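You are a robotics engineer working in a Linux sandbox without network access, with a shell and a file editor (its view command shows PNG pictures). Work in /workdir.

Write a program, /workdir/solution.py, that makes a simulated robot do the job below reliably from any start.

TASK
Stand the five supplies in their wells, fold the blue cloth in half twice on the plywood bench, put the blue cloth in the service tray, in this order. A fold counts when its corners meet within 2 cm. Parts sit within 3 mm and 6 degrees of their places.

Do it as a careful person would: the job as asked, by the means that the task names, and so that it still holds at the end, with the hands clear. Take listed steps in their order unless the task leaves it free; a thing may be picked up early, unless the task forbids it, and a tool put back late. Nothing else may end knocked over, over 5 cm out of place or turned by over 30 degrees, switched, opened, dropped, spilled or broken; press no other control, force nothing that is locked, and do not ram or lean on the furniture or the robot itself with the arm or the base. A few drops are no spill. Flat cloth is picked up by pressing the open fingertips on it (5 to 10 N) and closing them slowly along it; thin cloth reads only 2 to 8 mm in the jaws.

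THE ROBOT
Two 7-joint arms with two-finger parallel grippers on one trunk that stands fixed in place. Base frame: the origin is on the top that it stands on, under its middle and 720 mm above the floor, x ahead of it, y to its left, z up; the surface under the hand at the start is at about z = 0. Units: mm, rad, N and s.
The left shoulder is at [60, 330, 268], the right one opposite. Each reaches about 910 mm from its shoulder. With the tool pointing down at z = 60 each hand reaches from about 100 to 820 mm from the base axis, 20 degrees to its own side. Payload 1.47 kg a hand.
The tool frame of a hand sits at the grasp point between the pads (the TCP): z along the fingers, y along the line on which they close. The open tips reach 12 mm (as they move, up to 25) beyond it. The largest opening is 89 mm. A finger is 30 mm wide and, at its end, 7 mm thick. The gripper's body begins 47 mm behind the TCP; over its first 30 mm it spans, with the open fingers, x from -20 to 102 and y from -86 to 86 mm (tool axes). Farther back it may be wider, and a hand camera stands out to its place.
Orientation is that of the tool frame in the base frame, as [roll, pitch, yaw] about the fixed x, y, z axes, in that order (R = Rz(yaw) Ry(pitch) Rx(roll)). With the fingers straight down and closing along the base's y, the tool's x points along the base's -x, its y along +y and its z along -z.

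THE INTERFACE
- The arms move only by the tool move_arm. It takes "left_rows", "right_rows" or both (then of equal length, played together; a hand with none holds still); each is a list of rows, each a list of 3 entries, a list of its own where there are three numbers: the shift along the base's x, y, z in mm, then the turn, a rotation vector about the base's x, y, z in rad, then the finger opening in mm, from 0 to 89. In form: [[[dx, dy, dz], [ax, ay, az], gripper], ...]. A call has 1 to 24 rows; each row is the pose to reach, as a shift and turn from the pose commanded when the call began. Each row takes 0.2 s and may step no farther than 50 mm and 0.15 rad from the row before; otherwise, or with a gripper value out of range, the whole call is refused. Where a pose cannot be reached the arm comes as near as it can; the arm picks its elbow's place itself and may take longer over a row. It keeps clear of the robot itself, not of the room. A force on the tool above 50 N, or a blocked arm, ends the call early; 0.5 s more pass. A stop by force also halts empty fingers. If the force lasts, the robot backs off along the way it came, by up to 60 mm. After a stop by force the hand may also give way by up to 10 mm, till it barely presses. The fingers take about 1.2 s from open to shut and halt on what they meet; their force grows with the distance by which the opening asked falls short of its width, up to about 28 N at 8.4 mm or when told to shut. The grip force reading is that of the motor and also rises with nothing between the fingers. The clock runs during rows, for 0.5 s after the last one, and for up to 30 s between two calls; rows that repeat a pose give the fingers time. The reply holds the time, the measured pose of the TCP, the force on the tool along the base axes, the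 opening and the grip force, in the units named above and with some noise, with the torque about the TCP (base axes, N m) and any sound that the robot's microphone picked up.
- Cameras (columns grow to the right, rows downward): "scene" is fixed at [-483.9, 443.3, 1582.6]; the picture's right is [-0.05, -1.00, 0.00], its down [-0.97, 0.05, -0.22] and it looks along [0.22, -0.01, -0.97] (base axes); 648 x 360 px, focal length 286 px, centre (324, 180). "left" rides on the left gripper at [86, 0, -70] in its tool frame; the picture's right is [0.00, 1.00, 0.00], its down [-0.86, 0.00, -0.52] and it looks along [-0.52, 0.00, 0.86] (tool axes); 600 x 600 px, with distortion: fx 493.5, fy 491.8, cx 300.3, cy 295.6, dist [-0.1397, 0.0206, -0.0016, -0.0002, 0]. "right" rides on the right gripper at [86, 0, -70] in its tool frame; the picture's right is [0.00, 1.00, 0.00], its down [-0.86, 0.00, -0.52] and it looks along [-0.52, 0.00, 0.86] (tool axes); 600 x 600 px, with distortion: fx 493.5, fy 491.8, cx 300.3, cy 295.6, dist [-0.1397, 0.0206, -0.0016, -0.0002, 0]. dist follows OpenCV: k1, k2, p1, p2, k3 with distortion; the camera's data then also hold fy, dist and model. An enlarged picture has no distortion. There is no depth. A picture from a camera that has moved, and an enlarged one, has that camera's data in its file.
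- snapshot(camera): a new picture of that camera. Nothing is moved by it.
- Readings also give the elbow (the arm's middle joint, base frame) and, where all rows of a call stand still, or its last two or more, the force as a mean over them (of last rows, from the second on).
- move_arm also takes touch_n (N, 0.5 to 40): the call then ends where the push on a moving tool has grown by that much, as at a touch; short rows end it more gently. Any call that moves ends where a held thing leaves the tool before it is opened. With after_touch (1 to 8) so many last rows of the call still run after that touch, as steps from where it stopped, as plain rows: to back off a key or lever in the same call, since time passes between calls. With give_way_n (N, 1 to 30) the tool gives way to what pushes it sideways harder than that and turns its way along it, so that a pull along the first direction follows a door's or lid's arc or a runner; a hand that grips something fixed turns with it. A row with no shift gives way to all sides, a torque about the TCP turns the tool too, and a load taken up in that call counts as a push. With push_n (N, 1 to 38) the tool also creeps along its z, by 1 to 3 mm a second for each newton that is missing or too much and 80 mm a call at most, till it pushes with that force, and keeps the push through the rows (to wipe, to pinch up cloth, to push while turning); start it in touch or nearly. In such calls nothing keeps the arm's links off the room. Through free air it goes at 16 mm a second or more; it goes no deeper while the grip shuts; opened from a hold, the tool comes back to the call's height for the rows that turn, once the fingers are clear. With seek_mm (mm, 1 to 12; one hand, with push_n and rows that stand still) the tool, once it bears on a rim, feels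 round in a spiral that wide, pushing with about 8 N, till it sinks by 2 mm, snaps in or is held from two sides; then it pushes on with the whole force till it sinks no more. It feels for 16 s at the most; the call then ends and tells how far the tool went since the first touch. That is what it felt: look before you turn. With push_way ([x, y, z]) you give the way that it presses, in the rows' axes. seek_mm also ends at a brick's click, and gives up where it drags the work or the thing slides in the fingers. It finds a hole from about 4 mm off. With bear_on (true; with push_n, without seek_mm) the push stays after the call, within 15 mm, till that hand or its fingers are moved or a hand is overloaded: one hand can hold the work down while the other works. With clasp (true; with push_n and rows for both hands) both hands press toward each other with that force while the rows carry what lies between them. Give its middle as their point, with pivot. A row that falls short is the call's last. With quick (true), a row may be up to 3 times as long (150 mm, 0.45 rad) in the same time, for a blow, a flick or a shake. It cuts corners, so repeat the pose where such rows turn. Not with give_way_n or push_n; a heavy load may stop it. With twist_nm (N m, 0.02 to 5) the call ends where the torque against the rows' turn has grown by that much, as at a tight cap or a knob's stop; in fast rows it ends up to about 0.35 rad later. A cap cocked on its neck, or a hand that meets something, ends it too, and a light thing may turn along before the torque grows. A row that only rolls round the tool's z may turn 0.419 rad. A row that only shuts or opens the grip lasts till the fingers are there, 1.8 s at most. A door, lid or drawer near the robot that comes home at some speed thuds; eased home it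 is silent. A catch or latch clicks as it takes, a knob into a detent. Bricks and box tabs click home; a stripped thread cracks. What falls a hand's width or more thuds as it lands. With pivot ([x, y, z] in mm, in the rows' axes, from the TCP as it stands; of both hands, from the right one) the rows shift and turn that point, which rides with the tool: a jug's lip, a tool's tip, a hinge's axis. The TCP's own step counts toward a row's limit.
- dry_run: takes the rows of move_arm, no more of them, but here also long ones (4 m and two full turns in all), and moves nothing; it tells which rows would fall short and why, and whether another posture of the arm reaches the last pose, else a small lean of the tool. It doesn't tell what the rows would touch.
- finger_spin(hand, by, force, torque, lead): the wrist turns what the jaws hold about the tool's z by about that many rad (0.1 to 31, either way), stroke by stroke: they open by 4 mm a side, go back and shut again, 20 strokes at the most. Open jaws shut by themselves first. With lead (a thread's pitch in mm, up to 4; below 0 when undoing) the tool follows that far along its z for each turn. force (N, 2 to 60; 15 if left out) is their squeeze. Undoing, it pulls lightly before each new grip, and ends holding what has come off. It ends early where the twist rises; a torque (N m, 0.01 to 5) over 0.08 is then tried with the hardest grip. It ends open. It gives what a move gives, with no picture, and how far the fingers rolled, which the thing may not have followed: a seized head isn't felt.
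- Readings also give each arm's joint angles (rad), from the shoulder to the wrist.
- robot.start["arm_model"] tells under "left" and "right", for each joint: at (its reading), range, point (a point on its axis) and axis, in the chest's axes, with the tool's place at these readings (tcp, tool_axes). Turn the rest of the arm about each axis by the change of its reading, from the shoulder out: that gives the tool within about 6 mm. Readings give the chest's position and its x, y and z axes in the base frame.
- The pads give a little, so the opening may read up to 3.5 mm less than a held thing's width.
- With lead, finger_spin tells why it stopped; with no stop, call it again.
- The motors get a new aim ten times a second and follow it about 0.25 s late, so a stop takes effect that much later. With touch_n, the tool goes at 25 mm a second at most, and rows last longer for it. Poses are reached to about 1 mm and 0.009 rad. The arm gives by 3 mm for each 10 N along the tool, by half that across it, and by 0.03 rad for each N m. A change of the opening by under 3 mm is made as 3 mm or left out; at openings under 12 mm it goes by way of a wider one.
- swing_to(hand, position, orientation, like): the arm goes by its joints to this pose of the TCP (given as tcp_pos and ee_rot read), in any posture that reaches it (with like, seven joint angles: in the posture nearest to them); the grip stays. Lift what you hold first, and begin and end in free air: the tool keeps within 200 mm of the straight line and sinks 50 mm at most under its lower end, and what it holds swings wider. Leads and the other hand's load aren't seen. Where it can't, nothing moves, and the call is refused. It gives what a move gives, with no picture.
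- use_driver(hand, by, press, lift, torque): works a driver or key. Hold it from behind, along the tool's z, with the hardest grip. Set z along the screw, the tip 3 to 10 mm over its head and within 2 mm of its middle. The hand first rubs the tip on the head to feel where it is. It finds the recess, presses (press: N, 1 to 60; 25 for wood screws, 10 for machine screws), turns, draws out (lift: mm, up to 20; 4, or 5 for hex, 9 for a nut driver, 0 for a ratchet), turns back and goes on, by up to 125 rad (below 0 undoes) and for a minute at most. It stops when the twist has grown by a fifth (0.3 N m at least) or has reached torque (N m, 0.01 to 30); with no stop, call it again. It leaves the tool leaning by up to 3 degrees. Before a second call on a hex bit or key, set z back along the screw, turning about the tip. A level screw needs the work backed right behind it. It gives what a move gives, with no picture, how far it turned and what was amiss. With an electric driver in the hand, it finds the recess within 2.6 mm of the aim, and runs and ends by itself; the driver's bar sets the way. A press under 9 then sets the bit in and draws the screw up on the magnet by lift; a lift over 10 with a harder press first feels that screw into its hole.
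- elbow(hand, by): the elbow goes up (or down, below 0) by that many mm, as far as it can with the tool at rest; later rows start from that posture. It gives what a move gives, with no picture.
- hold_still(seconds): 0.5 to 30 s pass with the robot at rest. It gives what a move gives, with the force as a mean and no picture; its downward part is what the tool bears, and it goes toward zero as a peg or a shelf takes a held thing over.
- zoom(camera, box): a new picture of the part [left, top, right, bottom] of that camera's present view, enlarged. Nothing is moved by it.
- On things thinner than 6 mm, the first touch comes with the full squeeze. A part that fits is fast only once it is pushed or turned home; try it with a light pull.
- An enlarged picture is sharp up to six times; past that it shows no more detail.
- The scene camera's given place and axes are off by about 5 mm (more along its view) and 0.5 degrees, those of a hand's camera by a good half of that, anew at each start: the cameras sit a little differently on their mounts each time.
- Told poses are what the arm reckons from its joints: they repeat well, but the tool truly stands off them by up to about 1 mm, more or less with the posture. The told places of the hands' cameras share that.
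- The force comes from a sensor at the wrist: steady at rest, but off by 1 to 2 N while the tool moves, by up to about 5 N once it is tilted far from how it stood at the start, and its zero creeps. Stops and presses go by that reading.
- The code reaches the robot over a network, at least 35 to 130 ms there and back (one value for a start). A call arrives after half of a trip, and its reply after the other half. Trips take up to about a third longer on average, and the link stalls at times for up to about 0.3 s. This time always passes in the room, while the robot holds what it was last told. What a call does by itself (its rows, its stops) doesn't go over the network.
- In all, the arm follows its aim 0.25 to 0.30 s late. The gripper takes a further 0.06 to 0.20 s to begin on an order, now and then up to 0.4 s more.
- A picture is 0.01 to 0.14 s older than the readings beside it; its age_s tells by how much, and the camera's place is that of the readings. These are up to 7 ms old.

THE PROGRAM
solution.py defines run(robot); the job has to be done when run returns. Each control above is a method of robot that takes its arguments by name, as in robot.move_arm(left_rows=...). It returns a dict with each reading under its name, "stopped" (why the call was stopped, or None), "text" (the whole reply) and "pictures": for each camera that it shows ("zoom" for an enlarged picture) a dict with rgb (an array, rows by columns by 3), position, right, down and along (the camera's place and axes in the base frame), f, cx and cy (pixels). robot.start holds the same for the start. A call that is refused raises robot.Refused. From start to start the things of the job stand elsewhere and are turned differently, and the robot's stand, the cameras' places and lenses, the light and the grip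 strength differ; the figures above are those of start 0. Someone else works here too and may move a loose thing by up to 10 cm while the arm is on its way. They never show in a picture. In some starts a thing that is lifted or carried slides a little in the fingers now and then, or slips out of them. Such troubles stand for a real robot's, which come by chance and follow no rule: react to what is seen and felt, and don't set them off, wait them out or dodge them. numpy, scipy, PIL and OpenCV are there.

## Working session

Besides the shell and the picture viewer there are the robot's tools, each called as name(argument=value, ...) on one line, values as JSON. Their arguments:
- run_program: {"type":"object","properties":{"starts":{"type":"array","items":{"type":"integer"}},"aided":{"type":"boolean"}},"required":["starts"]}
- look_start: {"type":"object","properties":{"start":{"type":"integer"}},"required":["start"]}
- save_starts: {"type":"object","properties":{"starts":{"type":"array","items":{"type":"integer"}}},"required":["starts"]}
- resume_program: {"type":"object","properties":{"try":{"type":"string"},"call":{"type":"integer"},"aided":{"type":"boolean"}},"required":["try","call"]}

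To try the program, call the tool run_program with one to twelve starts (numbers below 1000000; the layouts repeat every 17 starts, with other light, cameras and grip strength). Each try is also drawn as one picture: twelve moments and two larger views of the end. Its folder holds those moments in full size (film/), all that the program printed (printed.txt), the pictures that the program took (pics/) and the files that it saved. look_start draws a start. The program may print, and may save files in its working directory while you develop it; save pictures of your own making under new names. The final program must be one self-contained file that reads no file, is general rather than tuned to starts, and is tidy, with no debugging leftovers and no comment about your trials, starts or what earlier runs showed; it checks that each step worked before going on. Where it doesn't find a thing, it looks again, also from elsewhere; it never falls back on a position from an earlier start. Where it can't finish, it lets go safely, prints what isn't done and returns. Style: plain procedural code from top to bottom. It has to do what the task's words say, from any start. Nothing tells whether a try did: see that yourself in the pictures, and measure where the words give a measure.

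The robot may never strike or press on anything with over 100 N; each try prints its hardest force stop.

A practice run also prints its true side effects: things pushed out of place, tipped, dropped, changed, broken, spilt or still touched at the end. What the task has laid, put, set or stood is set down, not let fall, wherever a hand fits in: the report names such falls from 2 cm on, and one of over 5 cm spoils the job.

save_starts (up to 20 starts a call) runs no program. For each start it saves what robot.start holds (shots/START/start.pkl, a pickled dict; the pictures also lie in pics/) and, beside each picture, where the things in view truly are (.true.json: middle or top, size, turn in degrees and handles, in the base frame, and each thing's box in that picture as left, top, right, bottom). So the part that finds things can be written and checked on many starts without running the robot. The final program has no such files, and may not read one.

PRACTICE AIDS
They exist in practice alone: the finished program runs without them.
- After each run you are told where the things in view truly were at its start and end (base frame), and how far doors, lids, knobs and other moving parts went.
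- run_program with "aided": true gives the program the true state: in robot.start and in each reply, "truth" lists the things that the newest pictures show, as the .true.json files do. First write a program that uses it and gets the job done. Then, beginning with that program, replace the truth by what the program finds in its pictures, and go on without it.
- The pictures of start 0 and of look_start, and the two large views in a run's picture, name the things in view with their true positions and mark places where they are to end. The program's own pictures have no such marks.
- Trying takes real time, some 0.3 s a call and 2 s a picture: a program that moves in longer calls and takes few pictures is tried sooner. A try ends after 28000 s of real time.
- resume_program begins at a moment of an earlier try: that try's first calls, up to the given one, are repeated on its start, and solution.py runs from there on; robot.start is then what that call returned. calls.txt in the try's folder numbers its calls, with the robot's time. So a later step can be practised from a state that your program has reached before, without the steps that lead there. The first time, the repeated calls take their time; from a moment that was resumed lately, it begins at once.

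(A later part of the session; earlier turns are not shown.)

```bash
cd /workdir; cat src/2_tray.py src/5_see_cloth.py
```

```text
# ---------------------------------------------------------------- the tray and its wells

# Diameter, height, diameter of the cap, colours of body and cap, and the well's place along the row.
SUPPLIES = {
    'contact spray can': (38, 100, 35.4, 'red', 'red', 94.5),
    'flux bottle': (32, 70, 17.4, 'yellow', 'dark', 44.5),
    'solder tube': (24, 70, 22.0, 'green', 'dark', 0.5),
    'glue tube': (20, 60, 18.4, 'orange', 'dark', -39.5),
    'paste jar': (44, 48, 40.6, 'cream', 'dark', -91.5)}
WELL_AT = np.array([supply[5] for supply in SUPPLIES.values()])
RIM_RADIUS = np.array([supply[0] / 2 + 4.8 for supply in SUPPLIES.values()])
RIM_Z, FLOOR_Z, WALL_Z, MAT_Z = 24, 4, 30, 12
TRAY_HALF, COMPARTMENT_HALF = np.array([122, 156]), 117


def rim_scores(top):
    """For each well, how much the surroundings of each pixel look like its bright rim."""
    bright = np.log(cv2.GaussianBlur(top.max(2), (0, 0), 0.7) + 20)
    ridges = cv2.morphologyEx(bright, cv2.MORPH_TOPHAT, disc(9)).clip(0, 0.3)
    r = np.hypot(*np.mgrid[-34:35, -34:35])
    scores = []
    for radius in RIM_RADIUS - 1.8:
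        on, off = abs(r - radius) < 1.6, abs(abs(r - radius) - 4.5) < 1.5
        scores.append(cv2.filter2D(ridges, -1, on / on.sum() - off / off.sum()))
    return scores


def rough_wells(picture, low, high):
    """The centres of the row of wells to a millimetre or two, or None."""
    scores = rim_scores(top_view(picture, low, high, RIM_Z))
    ends = []
    for score in (scores[0], scores[-1]):
        rows, columns = np.nonzero((score == cv2.dilate(score, disc(9))) & (score > 0.02))
        ends.append(np.column_stack([columns, rows])[np.argsort(-score[rows, columns])[:60]])
    scores = [cv2.dilate(score, disc(5)) for score in scores]
    shares = (WELL_AT[:, None] - WELL_AT[0]) / (WELL_AT[-1] - WELL_AT[0])
    rows = [a + (b - a) * shares for a in ends[0] for b in ends[1] if abs(size(b - a) - np.ptp(WELL_AT)) < 9]
    totals = [sum(score[round(y), round(x)] for score, (x, y) in zip(scores, row)) for row in rows]
    note('   row score', max(totals, default=0))  #DBG
    return rows[np.argmax(totals)] + low if rows and max(totals) > 0.5 else None


def rim_centre(picture, centre, radius):
    """The centre of a well from the outer edge of its rim, or None where too little of that is seen."""
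    rays = way(np.arange(0, 360, 6) * DEG).T
    for reach in (2.6, 1.6):
        steps = np.arange(-reach, reach + 0.01, 0.1)
        inner, outer = [colours_at(picture, np.dstack([centre + rays[:, None] * (radius + steps + d)[:, None],
                                                       np.full((len(rays), len(steps)), RIM_Z)])) for d in (-0.6, 0.6)]
        contrast = cv2.GaussianBlur(np.linalg.norm(outer - inner, axis=2), (7, 1), 0)
        edge = steps[contrast.argmax(1)]
        fit = least_squares(lambda x: np.r_[rays @ x[:2] + x[2] - edge, x[2]], np.zeros(3), loss='cauchy', f_scale=0.2)
        centre = centre + fit.x[:2]
    return centre if np.mean((abs(fit.fun[:-1]) < 0.4) & (contrast.max(1) > 12)) > 0.7 else None


def wells_in(picture, low, high):
    """The centres of the wells that a picture shows well, by their number."""
    rough = rough_wells(picture, low, high)
    centres = [] if rough is None else [rim_centre(picture, *well) for well in zip(rough, RIM_RADIUS)]
    return {k: centre for k, centre in enumerate(centres) if centre is not None}


def row_of(place):
    """The centres of the wells for a place [u, v, turn] of the row."""
    return place[:2] + np.outer(WELL_AT, way(place[2]))


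def place_of(wells):
    """The place of the row that fits the centres of two or more wells."""
    numbers, centres = list(wells), np.array(list(wells.values()))
    along = unit((WELL_AT[numbers] - WELL_AT[numbers].mean()) @ centres)
    return np.array([*(centres.mean(0) - along * WELL_AT[numbers].mean()), heading(along)])


def set_row(place):
    S['row'], S['tray'] = place, place[:2] + across(way(place[2])) * 122 - way(place[2]) * 2


def find_tray():
    """Looks for the wells and sets the bench frame by their row; gives the picture that showed them."""
    for at in ((240, -40), (330, -220), (380, 60), (200, 150)):
        outward = heading(np.subtract(at, shoulder('left')))
        travel('left', camera_pose('left', np.array([*at, 560.]), [*at, 0], outward + 210 * DEG))
        picture = take_picture('left')
        wells = wells_in(picture, np.subtract(at, 420), np.add(at, 420))
        if len(wells) >= 3:
            place = place_of(wells)
            S['frame'] = Rot.from_euler('z', place[2]).as_matrix()
            set_row(np.array([*(place[:2] @ S['frame'][:2, :2]), 0]))
            picture = in_frame(picture, S['frame'])
            S['grey'] = np.median(top_view(picture, S['tray'] - [90, 50], S['tray'] + [90, 120], FLOOR_Z), (0, 1))
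            return picture
    return None


def camera_error(pictures):
    """The error of a camera's told place, and the row's place, from views of the wells from several sides."""
    seen = [(picture, k, project(picture, [*centre, RIM_Z])) for picture in pictures
            for k, centre in wells_in(picture, np.round(S['row'][:2]) - 170, np.round(S['row'][:2]) + 170).items()]

    def misfit(x):
        wells = np.column_stack([row_of(x[6:]), np.full(5, RIM_Z)])
        errors = [(project(corrected(picture, x[:6]), wells[k]) - pixel) * size(picture['position'] - wells[k]) / picture['f']
                  for picture, k, pixel in seen]
        return np.r_[np.ravel(errors) / 0.8, x[:3] / 2.5, x[3:6] / 0.004]
    fit = least_squares(misfit, np.r_[np.zeros(6), S['row']], x_scale='jac', loss='soft_l1', f_scale=2)
    note('   camera', len(seen), np.round(fit.x[:3], 1).tolist(), np.round(fit.x[3:6] / DEG, 2).tolist(), np.round(fit.x[6:] * [1, 1, 1 / DEG], 2).tolist(), round(np.std(fit.fun[:-6]) * 0.8, 2))  #DBG
    return fit.x[:6], fit.x[6:], len(seen)


def calibrate(hand, views, pictures=()):
    """Finds how a hand's camera truly sits; each view is the camera's offset from the row, its height and a yaw."""
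    pictures, middle = list(pictures), S['row'][:2]
    for u, v, z, yaw in views:
        travel(hand, camera_pose(hand, np.array([*(middle + [u, v]), z]), [*middle, RIM_Z], yaw * DEG))
        pictures.append(take_picture(hand))
        keep('cal', picture=pictures[-1], hand=hand, pose=pose(hand))  #DBG
    S['camera error'][hand], place, count = camera_error(pictures)
    if hand == 'left':
        set_row(place)
    return count >= 8


# ---------------------------------------------------------------- seeing the cloth

SIDE = 336


def blueness_of(colours):
    return (colours[..., 2] - colours[..., 0]) / (colours[..., 2] + colours[..., 0] + 12)


def cloth_outline(top, low):
    """The outline of the largest blue patch in a top view, or None."""
    top = cv2.GaussianBlur(top, (0, 0), 0.8)
    red, green, blue = cv2.split(top)
    blueness = blueness_of(top)
    core = ((blueness > 0.18) & (green > 1.1 * red) & (blue > 25)).astype(np.uint8)
    core = cv2.morphologyEx(core, cv2.MORPH_OPEN, disc(3))
    if core.sum() < 1500:
        return None
    bench = cv2.dilate(core, disc(31)) > cv2.dilate(core, disc(15))
    limit = np.median(blueness[bench])
    near = cv2.dilate(core, disc(13)) | cv2.morphologyEx(core, cv2.MORPH_CLOSE, disc(35))
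    mask = near & (blueness > (limit + np.median(blueness[core > 0])) / 2 - 0.08)
    mask = cv2.morphologyEx(mask, cv2.MORPH_OPEN, disc(3))
    contours = cv2.findContours(mask, cv2.RETR_EXTERNAL, cv2.CHAIN_APPROX_NONE)[0]
    return max(contours, key=cv2.contourArea)[:, 0] + np.asarray(low, float)


def area_of(outline):
    return cv2.contourArea(outline.astype(np.float32))


def tips_of(outline, radius=30):
    """The outline's tips, sharpest first, each as (place, inward direction, share of a disc that is cloth)."""
    pixels = np.round(outline - outline.min(0) + radius + 1).astype(np.int32)
    mask = np.zeros(pixels.max(0)[::-1] + radius + 2, np.float32)
    cv2.drawContours(mask, [pixels[:, None]], -1, 1, -1)
    y, x = np.mgrid[-radius:radius + 1, -radius:radius + 1].astype(np.float32)
    ring = (x * x + y * y <= radius * radius).astype(np.float32)
    share, dx, dy = [cv2.filter2D(mask, -1, k)[pixels[:, 1], pixels[:, 0]] for k in (ring / ring.sum(), ring * x, ring * y)]
    tips = []
    for i in np.argsort(share):
        if share[i] < 0.45 and all(size(outline[i] - tip[0]) > 30 for tip in tips):
            tips.append((outline[i], unit([dx[i], dy[i]]), share[i]))
    return tips


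def fit_edge(outline, a, b):
    """The outline's straight edge near a to b, as (point, direction, share of its length that is on the line)."""
    point, along, length = (a + b) / 2, unit(b - a), size(b - a)
    for band in (14, 7, 4):
        s, off = (outline - point) @ along, (outline - point) @ across(along)
        chosen = (abs(s) < length / 2 - 6) & (abs(off) < band)
        if chosen.sum() < 20:
            return point, along, 0
        slope, offset = np.polyfit(s[chosen], off[chosen], 1)
        point, along = point + across(along) * offset, unit(along + across(along) * slope)
    return point, along, len(np.unique(np.floor(s[chosen] / 4))) * 4 / (length - 8)


def crossing(first, second):
    return first[0] + first[1] * np.linalg.solve(np.array([first[1], -second[1]]).T, second[0] - first[0])[0]


def corner_near(outline, guess, ways, reach):
    """Where the edges meet that leave a guessed corner in two directions."""
    first, second = [fit_edge(outline, guess + along * 10, guess + along * length) for along, length in zip(ways, reach)]
    return crossing(first, second) if min(first[2], second[2]) > 0.45 and abs(first[1] @ second[1]) < 0.4 else guess


def corners_of(outline):
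    """The corners of a roughly rectangular outline: front right, front left, back left, back right."""
    box = cv2.boxPoints(cv2.minAreaRect(outline.astype(np.float32))).astype(float)
    box = np.roll(box, -np.argmax([unit(box[k] - box[(k + 1) % 4]) @ U for k in range(4)]), 0)
    edges = [fit_edge(outline, box[k], box[(k + 1) % 4]) for k in range(4)]
    if max(abs(edges[k - 1][1] @ edges[k][1]) for k in range(4)) > 0.5:
        return box
    return np.array([corner_near(outline, crossing(edges[k - 1], edges[k]), (edges[k][1], -edges[k - 1][1]), (120, 120)) for k in range(4)])


def sides_of(corners):
    """The lengths of the front, left, back and right sides."""
    return np.linalg.norm(np.roll(corners, -1, 0) - corners, axis=1)


def gap_at(outline, corner):
    """How much of a corner is missing, as where it is bent over."""
    return np.linalg.norm(outline - corner, axis=1).min()


def lies_spread(outline, slack):
    """Whether the cloth lies open, with an edge toward the front that is whole but for some slack."""
    b, a, back_left, back_right = corners_of(outline)
    along = unit(b - a)
    note('   note spread?', round(size(b - a)), round(along[1], 2), round(area_of(outline) / SIDE**2, 2), round(fit_edge(outline, a, b)[2], 2),  #DBG
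         round(unit(a - back_left) @ along, 2), round(unit(b - back_right) @ along, 2), round(gap_at(outline, a)), round(gap_at(outline, b)))  #DBG
    return (abs(size(b - a) - SIDE) < slack and along[0] > 0.92 and area_of(outline) > 0.68 * SIDE**2 and fit_edge(outline, a, b)[2] > 0.5
            and abs(unit(a - back_left) @ along) < 0.2 and abs(unit(b - back_right) @ along) < 0.2
            and max(gap_at(outline, a), gap_at(outline, b)) < 36 and a[0] < 640)


def see_cloth(hand, camera, target, tag='look'):
    """Looks from a place at the bench right of the tray, or into the tray; gives the cloth's outline or None."""
    travel(hand, camera_pose(hand, np.array(camera), [*target, 0], np.pi))
    picture = take_picture(hand)
    in_tray = target[0] < S['tray'][0] + TRAY_HALF[0]
    low = np.round([S['tray'][0] + (-170 if in_tray else 124), -400])
    S['view'] = top_view(picture, low, (low[0] + 640, 500), 3. + FLOOR_Z * in_tray), low
    outline = S['outline'] = cloth_outline(*S['view'])
    keep_cloth(tag, picture, *S['view'], outline, corners_of(outline) if outline is not None else [])  #DBG
    return outline


def look_at_cloth(centre, height=590, tag='look'):
    return see_cloth('right', (*centre, height), centre, tag)


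def front_edge():
    """Where the plywood ends toward the front in the last view."""
    top, low = S['view']
    warmth = -np.median(blueness_of(top[:, 180:430]), 1)
    v = low[1] + np.arange(3, len(warmth) - 3)
    return v[np.argmax((warmth[:-6] - warmth[6:]) * (v > S['tray'][1] + TRAY_HALF[1]) * (np.median(top[6:, 180:430, 0], 1) > 3))]


def corner_ahead(hand, ahead):
    """The corner of the lying cloth ahead of a hand that holds the other end, and how much of it is missing; or None."""
    side = U * (1 if hand == 'right' else -1)
    low = np.round(held_at(hand)[:2] + ahead * 155 - [130, 95])
    picture = take_picture(hand)
    top = top_view(picture, low, low + [260, 190], 1.)
    outline = cloth_outline(top, low)
    if outline is None:
        return None
    tip = outline[np.argmax(outline @ (side + ahead))]
    if top[tuple(np.clip(tip + ahead * 8 - low, 0, [259, 189]).astype(int)[::-1])].max() < 1:
        return None
    near = outline[np.linalg.norm(outline - tip, axis=1) < 55]
    corner = corner_near(outline, side * np.max(near @ side) + ahead * np.max(near @ ahead), (-side, -ahead), (100, 70))
    note('   note ahead', hand, tip, corner, round(gap_at(outline, corner), 1)); true_corners('ahead')  #DBG
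    keep_marked('ahead_' + hand, picture, [[*tip, 1], [*corner, 1]])  #DBG
    return corner, gap_at(outline, corner)
```

```bash
cd /workdir; cat src/4_supplies.py; diff dev/old/v9/6_cloth.py src/6_cloth.py; diff dev/old/v9/7_fold.py src/7_fold.py
```

```text
# ---------------------------------------------------------------- handling the supplies (left hand)

def top_of(name, place):
    return place[2] + half_height(name, place)


def well_of(name):
    return row_of(S['row'])[list(SUPPLIES).index(name)]


def is_in_well(name, place):
    return size(place[3:]) < 0.12 and size(place[:3] - standing(name, well_of(name))[:3]) < 6


def compartment():
    return S['tray'] + across(way(S['row'][2])) * 34


def squared(axis):
    """The nearest upright or level direction."""
    return UP if axis[2] > np.cos(np.pi / 4) else unit(axis * [1, 1, 0])


def grasp_pose(name, place, yaw, lean, along=0):
    """Open fingers round the top of a standing supply, or round a lying one at a distance from its middle."""
    diameter, height = SUPPLIES[name][:2]
    foot, axis = foot_and_axis(name, place)
    level = height - min(height - 35, 21) if stands(place) else height * 0.45 + along
    R = turning(squared(axis), axis) @ axes([0, 0, 0, *lean, yaw])
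    p = backed_off(pose_with('left', foot + axis * level, R, diameter), tip_length(diameter) - 12)
    return shifted(p, up=max(0, place[2] - half_height(name, place) + 2.5 - tip_height(p)), grip=diameter + 18)


def clearance(p, others, load=()):
    """How far the fingers, the gripper's body and points of its load stay from the tray's walls and the other supplies."""
    fingers = [[x, side * (p[6] / 2 + y), z] for x in (-15, 0, 15) for side in (-1, 1) for y, z in ((0, 24), (7, 24), (11, 0), (20, -25))]
    body = [[x, y, -47] for x in (-37, 0, 37) for y in (-75, -50, -25, 0, 25, 50, 75)] + [[70, 0, -47], [102, 0, -47]]
    points = p[:3] + np.array([*fingers, *body, *load]) @ axes(p).T
    inside = abs(p[:2] - compartment()).max() < COMPARTMENT_HALF
    aside = COMPARTMENT_HALF - abs(points[:, :2] - compartment()).max(1) if inside else (abs(points[:, :2] - S['tray']) - TRAY_HALF).max(1)
    gaps = [np.maximum(aside, points[:, 2] - np.where(inside | (points[:, 1] > S['row'][1] + 30), WALL_Z, RIM_Z))]
    for name, place in others.items():
        foot, axis = foot_and_axis(name, place)
        level = (points - foot) @ axis
        out = np.linalg.norm(points - foot - np.outer(level, axis), axis=1) - SUPPLIES[name][0] / 2
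        gaps.append(np.max([out, -level, level - SUPPLIES[name][1]], 0))
    return min(np.min(gaps), 18)


def choose_grasp(name, place, grips, others):
    """Brings the hand near a supply for the plainest grip (yaw, lean, distance from the middle) that is clear and in reach.

    Each further try at a supply favours another yaw and strays more from the plainest grip."""
    tries = S['tries'][name]
    favoured = heading(place[:2] - shoulder('left')) + np.pi + (0, -0.8, 0.8, -1.4, 1.4)[tries % 5]
    poses = [grasp_pose(name, place, *grip) for grip in grips]
    gaps = [clearance(p, others) for p in poses]
    costs = [abs(p[5] - favoured) + 3 * size(p[3:5]) + max(grip[2] / 40, -grip[2] / 15) - min(gap, 12) / 3 + np.random.rand() * tries / 3
             for p, grip, gap in zip(poses, grips, gaps)]
    for k in np.argsort(costs)[:150]:
        if gaps[k] < -3 or 'no clear posture' in rehearse('left', [poses[k]]):
            continue
        approach = [backed_off(poses[k], distance) for distance in (100, 100, 75, 48, *range(44, -5, -4))]
        if swing('left', raised(approach[0], 200)) and reachable('left', approach) and move({'left': approach[:2]}):
            return grips[k]
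    return None


def holds(name):
    return -5 < opening('left') - SUPPLIES[name][0] < 3


def release(name):
    p = shifted(pose('left'), grip=min(SUPPLIES[name][0] + 14, 89))
    move({'left': [p]})
    move({'left': [backed_off(p, 45), raised(backed_off(p, 60), 150)]}, step=30)


def pick_up(name, place, grips, others):
    """Takes hold of a supply, and takes note of how it sits in the fingers."""
    grip = choose_grasp(name, place, grips, others)
    seen = None if grip is None else look_closely(name, place)
    if seen is None:
        return False
    turn = 0 if stands(place) else heading(seen[3:]) - heading(place[3:])
    p = grasp_pose(name, seen, grip[0] + turn, size(grip[1]) * way(heading(grip[1]) + turn), grip[2])
    move({'left': [backed_off(p, 48)]})
    move({'left': [backed_off(p, 12), p]}, step=5, touch_n=5)
    reached, (foot, axis) = pose('left'), foot_and_axis(name, seen)
    S['foot'], S['axis'] = (foot - reached[:3]) @ axes(reached), axis @ axes(reached)
    if size(reached[:3] - p[:3]) < 9:
        move({'left': [shifted(reached, grip=SUPPLIES[name][0] - 12)]})
        if holds(name):
            return True
    release(name)
    return False


def held_axis():
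    return axes(pose('left')) @ S['axis']


def held_pose(foot, axis, turn=0):
    """The pose that tips the held supply's axis into a direction, turns it about the vertical and has its bottom at a place."""
    R = Rot.from_euler('z', turn).as_matrix() @ turning(held_axis(), axis) @ axes(pose('left'))
    return pose_with('left', foot - R @ S['foot'], R)


def lower(by, force=4):
    """Lowers the left hand till it touches something; False if the arm can't go that way."""
    move({'left': [shifted(pose('left'), up=-by)]}, step=2.5, touch_n=force)
    return 'short by' not in S['reply']['text']


def set_down(name):
    """Lowers the held supply till it rests, moving toward the tray's middle if the arm can't; then lets go."""
    for _ in range(3):
        p = pose('left')
        if not holds(name) or lower(p[2] + axes(p)[2] @ S['foot'] + 2):
            break
        p = shifted(pose('left'), up=15)
        move({'left': [p, shifted(p, unit(compartment() - p[:2]) * 40)]})
    release(name)


def carry(name, goal, others, onward=()):
    """Carries the held supply, no higher than its way needs, to a pose from which the onward ones are in reach."""
    (diameter, height), start = SUPPLIES[name][:2], pose('left')
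    rim = np.column_stack([way(np.arange(8) * np.pi / 4).T * diameter / 2, np.zeros(8)]) @ turning(UP, S['axis']).T
    load = np.vstack([S['foot'] + S['axis'] * level + rim for level in np.linspace(0, height, 5)])

    def path(lift):
        high = shifted(start, up=lift)
        return [high, shifted(high, (goal[:2] - start[:2]) * 0.3), raised(goal, high[2]), goal]

    def room(lift):
        return min(clearance(p, others, load) for a, b in zip(path(lift), path(lift)[1:3]) for p in np.linspace(a, b, 16))
    high, *rest = path(max(range(30, 160, 10), key=lambda lift: room(lift) - lift / 25))
    move({'left': [shifted(start, up=12), high]}, step=25)
    if holds(name) and not reachable('left', [*np.linspace(rest[0], rest[1], 12), goal, *onward]):
        move({'left': [shifted(high, up=50)]}, step=25)
        if not holds(name) or not swing('left', raised(goal, high[2] + 50)):
            return False
        rest = [goal]
    return holds(name) and move({'left': rest}, step=25) and holds(name)


def free_lane(others):
    """The place in the compartment where a lying supply has the most room to be taken at a slant."""
    def room(spot):
        lane = np.linspace(spot - V * 50, spot + V * 130, 10)
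        return min([np.linalg.norm(lane - place[:2], axis=1).min() for place in others.values() if place[1] > S['row'][1] + 20] + [90])
    return max((compartment() + [u, -30] for u in (0, -50, 50)), key=room)


def roll_aside(name, place, others):
    """Rolls a lying supply a little away from what it lies against, by three light strokes of the shut fingers."""
    def room(side):
        return clearance(grasp_pose(name, place + [*side * 27, 0, 0, 0], heading(place[3:]), (0, 0)), others) + side @ unit(compartment() - place[:2])
    side = max((across(unit(place[3:])) * sign for sign in (1, -1)), key=room)
    for yaw in heading(place[3:]) + np.array([0, np.pi]):
        above = make_pose('left', (*(place[:2] - side * 3), top_of(name, place) + tip_length(0) + 8), yaw, grip=0)
        if move({'left': [shifted(pose('left'), grip=0)]}) and swing('left', raised(above, 200)) and reachable('left', [above]):
            for stroke in range(3):
                move({'left': [shifted(above, side * 9 * stroke)] * 2})
                lower(16, 1.5)
                p = pose('left')
                move({'left': [p, p, p, shifted(p, side * 18)]}, step=3, push_n=4)
                move({'left': [shifted(pose('left'), up=12)]})
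            move({'left': [raised(pose('left'), 150)]})
            break
    return None


def lay_in_tray(name, place, others):
    """Moves a lying supply to the compartment, its cap toward the front; gives the place where it was left, or None."""
    (diameter, height), along = SUPPLIES[name][:2], unit(place[3:])
    grips = [(heading(along) + turn, (along * a + across(along) * b) * DEG, s)
             for turn in (0, np.pi) for a in (0, -15, 15, -30, 30) for b in (0, -14, 14) for s in np.array([0, 0.2, -0.2, -0.33]) * height]
    if max(clearance(grasp_pose(name, place, *grip), others) for grip in grips) < -1 or S['tries'][name] % 6 == 5:
        return roll_aside(name, place, others)
    if not pick_up(name, place, grips, others):
        return None
    spot, axis = free_lane(others), squared(held_axis())
    for direction in (V, unit(axis[:2])):
        goal = held_pose((*(spot - direction * height / 2), FLOOR_Z + diameter / 2 + 16), axis, heading(direction) - heading(axis))
        if 'no clear posture' not in rehearse('left', [raised(goal, 130)]):
            break
    carried = carry(name, goal, others)
    set_down(name)
    return lying(name, spot, direction) if carried else None


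def slanted_grip(place):
    return heading(place[3:]), unit(place[3:]) * -54 * DEG, 0


def can_be_stood_up(name, place, others):
    return (np.all(abs(place[:2] - compartment() + V * 30) < [70, 30]) and size(place[3:] - V * np.pi / 2) < 0.6
            and clearance(grasp_pose(name, place, *slanted_grip(place)), others) > 2)


def stand_up(name, place, others):
    """Takes a supply that lies in the compartment at a slant and tips it upright; gives the place where it was left, or None."""
    if not pick_up(name, place, [slanted_grip(place)], others):
        return None
    spot = np.array([place[0], compartment()[1] + 55])
    path = [shifted(pose('left'), up=45), held_pose((*spot, 60), UP), held_pose((*spot, FLOOR_Z + 16), UP)]
    carried = move({'left': path}, step=30) and holds(name)
    set_down(name)
    return standing(name, spot) if carried else None


def well_grip(name):
    """The yaw and slant that keep the hand off the right arm's pedestal at a well, and that well within reach."""
    well = well_of(name)
    if size(well - shoulder('right')) < 205:
        return 212 * DEG, 8 * DEG
    return np.pi, -size(leaning('left', (*well, SUPPLIES[name][1] + 40), [0, 0, 12], np.pi, U)[3:5])


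def put_in_well(name, place, others):
    """Takes a standing supply and lowers it into its well; gives the place where it was left, or None."""
    well, (yaw, slant) = well_of(name), well_grip(name)
    if not pick_up(name, place, [(angle, way(angle) * slant, 0) for angle in np.arange(0, 360, 12) * DEG], others):
        return None
    hover = held_pose((*well, RIM_Z + 14), UP, yaw - pose('left')[5])
    seat, before = shifted(hover, up=FLOOR_Z - RIM_Z - 14), shifted(hover, V * 65, 10)
    if not carry(name, before, others, [hover, seat]):
        set_down(name)
        return None
    if move({'left': [hover, hover]}, step=5, touch_n=6) and lower(hover[2] - seat[2] + 4, 6):
        gap = pose('left')[2] - seat[2]
        note('   gap', round(gap, 1))  #DBG
        if gap > 5 and holds(name):
            move({'left': [pose('left')] * 3}, push_n=10, seek_mm=6, push_way=[0, 0, -1])
            note('   gap after seek', round(pose('left')[2] - seat[2], 1))  #DBG
        if pose('left')[2] - seat[2] < max(7, gap - 14) or not holds(name):
            release(name)
            return standing(name, well)
    spot, p = free_lane(others) + V * 50, raised(pose('left'), hover[2] + 15)
    move({'left': [p]})
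    move({'left': [shifted(p, spot - p[:2])]}, step=30)
    set_down(name)
    return None


def check_wells(names):
    """Looks at the row of wells and takes note of where it is now; gives those of the names that stand in their wells."""
    middle = S['row'][:2]
    travel('left', camera_pose('left', np.array([*(middle + V * 130), 290]), [*middle, RIM_Z], 270 * DEG))
    picture = take_picture('left')
    keep('wells', picture=picture, grey=S['grey'])  #DBG
    centres = wells_in(picture, np.round(middle) - 230, np.round(middle) + 230)
    if len(centres) > 1:
        set_row(place_of(centres))
    picture, stages = with_tones(picture), [(2.5, 5)] * 2 + [(1.2, 3)] * 2 + [(0.4, 1.3)] * 3
    fits = {name: refine([picture], name, [standing(name, well_of(name))], stages) for name in names}
    note('   wells', list(centres), S['row'] * [1, 1, 1 / DEG], [(name[:4], round(size(place[:2] - well_of(name)), 1), round(score, 2)) for name, (place, score) in fits.items()])  #DBG
    return [name for name, (place, score) in fits.items() if score > 0.42 and is_in_well(name, place)]


def urgency(name, place):
    """Standing supplies go first, the tallest before the others; then those that lie in the tray."""
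    return top_of(name, place) + 100 * stands(place) + 50 * np.all(abs(place[:2] - S['tray']) < TRAY_HALF)


def stand_supplies():
    """Brings every supply to its well; gives the names of those that aren't there."""
    done, places, surveys, S['tries'] = [], {}, 0, dict.fromkeys(SUPPLIES, 0)
    for _ in range(80):
        if len(done) == len(SUPPLIES) or surveys > 20:
            break
        waiting = [name for name in places if name not in done]
        if not waiting:
            places = {name: standing(name, well_of(name)) for name in done}
            places.update(survey([name for name in SUPPLIES if name not in done], surveys))
            done = [name for name in places if is_in_well(name, places[name])]
            surveys += 1
            continue
        name = max(waiting, key=lambda n: urgency(n, places[n]) - 200 * (S['tries'][n] // 3))
        place = places.pop(name)
        note('== ', name, place, round(S['reply']['time']))  #DBG
        step = put_in_well if stands(place) else stand_up if can_be_stood_up(name, place, places) else lay_in_tray
        place = step(name, place, places)
        S['tries'][name] += place is None or step is lay_in_tray
        if place is None:
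            places = {}
        elif is_in_well(name, place):
            seen = check_wells(done + [name])
            places = {**places, name: place} if len(seen) > len(done) else {}
            done = seen
        else:
            places[name] = place
    return [name for name in SUPPLIES if name not in done]
74a75,80
> def clears_tray(p):
>     """Whether the hand, with its camera and wrist, keeps off the tray and the supplies in its wells."""
>     upper = [[x, y, z] for x, y, z in product((-40, 30, 102), (-45, 0, 45), (-47, -77))] + list(product((-45, 45), (-45, 0, 45), (-130, -190)))
>     return clearance(p, {name: standing(name, well_of(name)) for name in SUPPLIES}, upper) > 6
> 
> 
76,83c82,90
<     """Pinches up a ridge at a place, as nearly along a direction as the reach allows; False if the hold isn't firm."""
<     outward = unit(at - shoulder(hand))
<     for share in (0, 0.2, 0.5, 1, 3):
<         ridge = unit(along + outward * np.sign(outward @ along) * share) * (1 if hand == 'right' else -1)
<         p = pinch_pose(hand, at, ridge, width)
<         if size(p[3:5]) < 42 * DEG:
<             break
<     pinch(hand, p, push)
---
>     """Pinches up a ridge at a place, as nearly along a direction as reach and room allow; False if the hold isn't firm."""
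>     outward = unit(at - shoulder(hand)) * np.sign((at - shoulder(hand)) @ along)
>     poses = [pinch_pose(hand, at, unit(along + outward * share) * sign, width)
>              for share in (0, 0.2, 0.5, 1, 3) for sign in ((1, -1) if hand == 'right' else (-1, 1))]
>     poses = [p for p in poses if clears_tray(p)]
>     note('   note clear poses', len(poses))  #DBG
>     if not poses:
>         return False
>     pinch(hand, min(poses, key=lambda p: max(size(p[3:5]), 42 * DEG)), push)
192c199,204
<     return look_at_cloth(S['tray'] + [365, 55], 590, tag)
---
>     """The cloth's outline from high over the free bench; where it isn't seen, from other places too."""
>     for offset in ((365, 55), (300, -130), (500, 100)):
>         outline = look_at_cloth(S['tray'] + offset, 590, tag)
>         if outline is not None:
>             return outline
>     return None
199,201c211,213
< def tumble(tip):
<     """Lifts the cloth by one layer and lays it in a loose heap, so that no layers lie together any more."""
<     if take_top_layer(tip):
---
> def tumble(outline):
>     """Lifts the cloth by one layer at a square tip and lays it in a loose heap, so that no layers lie together any more."""
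>     if take_top_layer(min(handy_tips(outline)[:4], key=lambda tip: abs(tip[2] - 0.25) - tip[0] @ (U + V) / 4000)):
219,220c231,232
< def smooth_corner(corner, inward):
<     """Strokes a corner that stands up outward with the shut fingers, and presses it flat."""
---
> def smooth_corner(corner, inward, layers=1):
>     """Strokes a corner outward with the shut fingers, and presses it flat."""
227c239
<     move({'right': [at(65, 5), at(12, 4.5)]}, step=10)
---
>     move({'right': [at(65, 4.3 + 0.7 * layers), at(12, 3.8 + 0.7 * layers)]}, step=10)
6a7,8
> # The way of the closed corner into the tray, which leaves the square in line with it: place from its middle, height, degrees of heading.
> WAY_IN = ((100, 53, 65, 95), (40, 48, 62, 95), (-40, 42, 48, 98), (-67, 22, 36, 105), (-65, -35, 20, 125), (-63, -62, 11, 133))
99,103c101
<     for part in (LANDING[:2], LANDING[2:3], LANDING[3:]):
<         carry_edge([(goal - ahead * back, z, roll) for back, z, roll in part], heading(b - a), 14)
<         if part[-1][0] > 0:  #DBG
<             for hand in HANDS: keep(f'land{part[-1][0]}_' + hand, picture=take_picture(hand))  #DBG
<             take_picture('scene'); true_corners(f'land{part[-1][0]}')  #DBG
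---
>     carry_edge([(goal - ahead * back, z, roll) for back, z, roll in LANDING], heading(b - a), 14)
121c119
<             land_edge(a + [2, -2], b + [2, -6])
---
>             land_edge(a + [1, -5], b + [1, -8])
128c126
< def rectangle_at(centre, height, width, depth, tag):
---
> def rectangle_at(centre, sides, tag):
130,131c128
<     park('left')
<     outline = look_at_cloth(centre, height, tag)
---
>     outline = look_at_cloth(centre, 250 + max(sides) / 2, tag)
136c133,151
<     return corners if np.all(abs(sides_of(corners) - [width, depth, width, depth]) < 30) else None
---
>     return corners if np.all(abs(sides_of(corners) - [*sides, *sides]) < 30) else None
> 
> 
> def finish_fold(centre, sides, free, slack, tag):
>     """Smooths the free corners of a fold; gives all its corners, or None where the outline shows that the layers don't meet."""
>     park('left')
>     corners = rectangle_at(centre, sides, 'raw' + tag)
>     if corners is None:
>         return None
>     for k in free:
>         smooth_corner(corners[k], unit(unit(corners[k - 1] - corners[k]) + unit(corners[k + 1] - corners[k])), 4 // len(free))
>     corners = rectangle_at(centre, sides, tag)
>     if corners is None:
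>         return None
>     misfit = max(*(sides_of(corners) - [*sides, *sides]), *[gap_at(S['outline'], corners[k]) for k in free])
>     note('   note misfit', tag, round(misfit, 1))  #DBG
>     if tag == 'square' and P.get('near'):  #DBG
>         outline = S['outline']; see_cloth('right', (*(corners[0] - 18), 180), corners[0] - 18, 'near'); S['outline'] = outline  #DBG
>     return corners if misfit < slack else None
139,142c154,157
< def fold_first():
<     """Spreads the cloth and folds it in half; gives the corners of the strip, or None."""
<     shakes = smoothings = scoops = turns = hems = shaken = 0
<     while shakes < 9 and scoops < 9:
---
> def fold_first(folded, slack):
>     """Spreads the cloth, which may lie folded, and folds it in half; gives the corners of the strip, or None."""
>     shakes = smoothings = scoops = turns = hems = 0
>     while shakes < 11 and scoops < 11:
152,156c167,168
<             if shaken:
<                 tumble(min(handy_tips(outline)[:3], key=lambda tip: abs(tip[2] - 0.25)))
<             else:
<                 shake_out(outline)
<             shakes, smoothings, hems, shaken = shakes + 1, 0, 0, not shaken
---
>             (tumble if folded else shake_out)(outline)
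>             shakes, smoothings, hems, folded = shakes + 1, 0, 0, not folded
171c183
<                 return rectangle_at(np.array([S['work'][0] + 323, S['edge'] - 150]), 420, SIDE, SIDE / 2, 'strip')
---
>                 return finish_fold(np.array([S['work'][0] + 323, S['edge'] - 150]), (SIDE, SIDE / 2 - 3), (0, 1), slack + 2, 'strip')
176,178c188,190
< def carry_corner(stops, step=20):
<     """Takes the right hand's pinch through stops (place, height, degrees of its heading and of its lean); False if it is lost."""
<     move({'right': [holding('right', at, z, angle * DEG, lean * DEG, 0) for at, z, angle, lean in stops]}, step=step)
---
> def carry_corner(stops):
>     """Takes the right hand's pinch through stops (place, height, degrees of its heading); False if it is lost."""
>     move({'right': [holding('right', at, z, angle * DEG, 0, 0) for at, z, angle in stops]}, step=16)
186c198
<     press_down({'right': make_pose('right', (*middle, 14), yaw)}, 4)
---
>     press_down({'right': make_pose('right', (*middle, 17), yaw)}, 4)
199c211
< def fold_second(corners):
---
> def fold_second(corners, slack):
205c217
<     corners = rectangle_at(goal + V * 20, 400, SIDE / 2, SIDE, 'turned')
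---
>     corners = rectangle_at(goal + V * 20, (SIDE / 2, SIDE), 'turned')
208c220,221
<     middle, along = corners.mean(0), unit(corners[0] + corners[3] - corners[1] - corners[2])
---
>     along = unit(corners[0] + corners[3] - corners[1] - corners[2])
>     middle = corners.mean(0) + across(along) * 3
215,217c228,231
<     if opening('right') < 3.1:
<         press({'right': [shifted(pose('right'), grip=width) for width in np.arange(12, 42, 3.5)]}, 6)
<         pinch_ridge({'right': scoop_pose('right', middle + along * (np.median(rim[rim > 0]) + 2), along, -20, 38)})
---
>     for further, lean, width in ((0, -14, 50), (-3, -20, 56)):
>         if opening('right') < 3.1:
>             press({'right': [shifted(pose('right'), grip=w) for w in np.arange(12, 46, 3.5)]}, 6)
>             pinch_ridge({'right': scoop_pose('right', middle + along * (np.median(rim[rim > 0]) + further), along, lean, width)})
222,224c236
<     carry_edge([(middle, 16, 0), (middle, 40, 0)], heading(along), 20)  #DBG
<     keep('lift', picture=take_picture('right')); true_corners('way')  #DBG
<     if carry_edge([(middle, 200, 0)], heading(along), 30) and carry_edge([(hang, 200, 0), (hang, 50, 0)], 0, 35):
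---
>     if carry_edge([(middle, z, 0) for z in (16, 40, 200)], heading(along), 25) and carry_edge([(hang, 200, 0), (hang, 50, 0)], 0, 35):
228,238c240
<     S['diagonal'] = unit(U + V)
<     return square_at(hang - V * 155, 'square')
< 
< 
< def square_at(centre, tag):
<     """Looks down at the folded square; gives its corners, the closed one first, or None."""
<     corners = rectangle_at(centre, 330, SIDE / 2, SIDE / 2, tag)
<     if corners is not None and tag == 'square' and P.get('near'):  #DBG
<         free = corners[np.argmax(corners @ S['diagonal'])]  #DBG
<         see_cloth('right', (*(free - S['diagonal'] * 25), 180), free - S['diagonal'] * 25, 'near')  #DBG
<     return None if corners is None else np.roll(corners, -np.argmin(corners @ S['diagonal']), 0)
---
>     return finish_fold(hang - V * 155, (SIDE / 2, SIDE / 2), (0,), slack, 'square')
241,244c243,246
< def stow(corners):
<     """Lines the square up with the tray and draws it in by its closed corner; False if that fails."""
<     end, line = compartment() - [70, 68], way(28 * DEG)
<     angle, start = heading(across(line)) / DEG, end + line * 380
---
> def draw_in(corners):
>     """Turns the square so that its closed corner points at the tray, and draws it in by that corner; False if that fails."""
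>     line, start = way(5 * DEG), compartment() + [290, 68]
>     corners = np.roll(corners, 2, 0)
248,249c250
<         S['diagonal'] = line
<         corners = square_at(start - [20, 40], 'ready')
---
>         corners = rectangle_at(start - [10, 20], (SIDE / 2, SIDE / 2), 'ready')
251c252,253
<             break
---
>             return False
>         corners = np.roll(corners, -np.argmin(corners @ line), 0)
256,260c258,260
<         if carry_corner([(at, 25, angle, 0), (at - line * 10, 55, angle, 0)], 16):
<             carry_corner([(end + line * back, z, angle, 0) for back, z in ((190, 65), (130, 65), (60, 45), (10, 22), (0, FLOOR_Z + 7))], 16)
<             open_out(['right'], line, 20)
<             travel('right', camera_pose('right', np.array([*(compartment() + [60, 80]), 340]), [*compartment(), 0], np.pi))
<             keep_marked('tray', take_picture('right'), [[0, 0, 0]]); true_corners('tray')  #DBG
---
>         if carry_corner([(at, 25, 95), (at - line * 10, 55, 95)]):
>             carry_corner([(compartment() + [u, v], z, angle) for u, v, z, angle in WAY_IN])
>             open_out(['right'], unit(U + V), 20)
262a263,284
>     return False
> 
> 
> def stow(corners):
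>     """Puts the folded square in the tray and slides it clear of the walls; False if it doesn't lie there folded."""
>     if not draw_in(corners):
>         return False
>     for again in (True, True, False):
>         outline = see_cloth('right', (*(compartment() + [50, 60]), 340), compartment(), 'tray')
>         if outline is None:
>             return False
>         corners = corners_of(outline)
>         note('   note in tray', (corners - compartment()).round().tolist(), sides_of(corners).round(), [round(gap_at(outline, c)) for c in corners])  #DBG
>         square = np.all(abs(sides_of(corners) - SIDE / 2) < 26)
>         if square and abs(outline - compartment()).max() < COMPARTMENT_HALF - 4 + 12 * (not again):
>             return True
>         if not square or not again:
>             break
>         turn = S['row'][2] - heading(corners[0] + corners[3] - corners[1] - corners[2])
>         slide(corners.mean(0), 225 * DEG - turn / 2, compartment() - corners.mean(0), turn)
>     if pinch_at('right', outline.mean(0), U, 36, 10):
>         put_aside()
```

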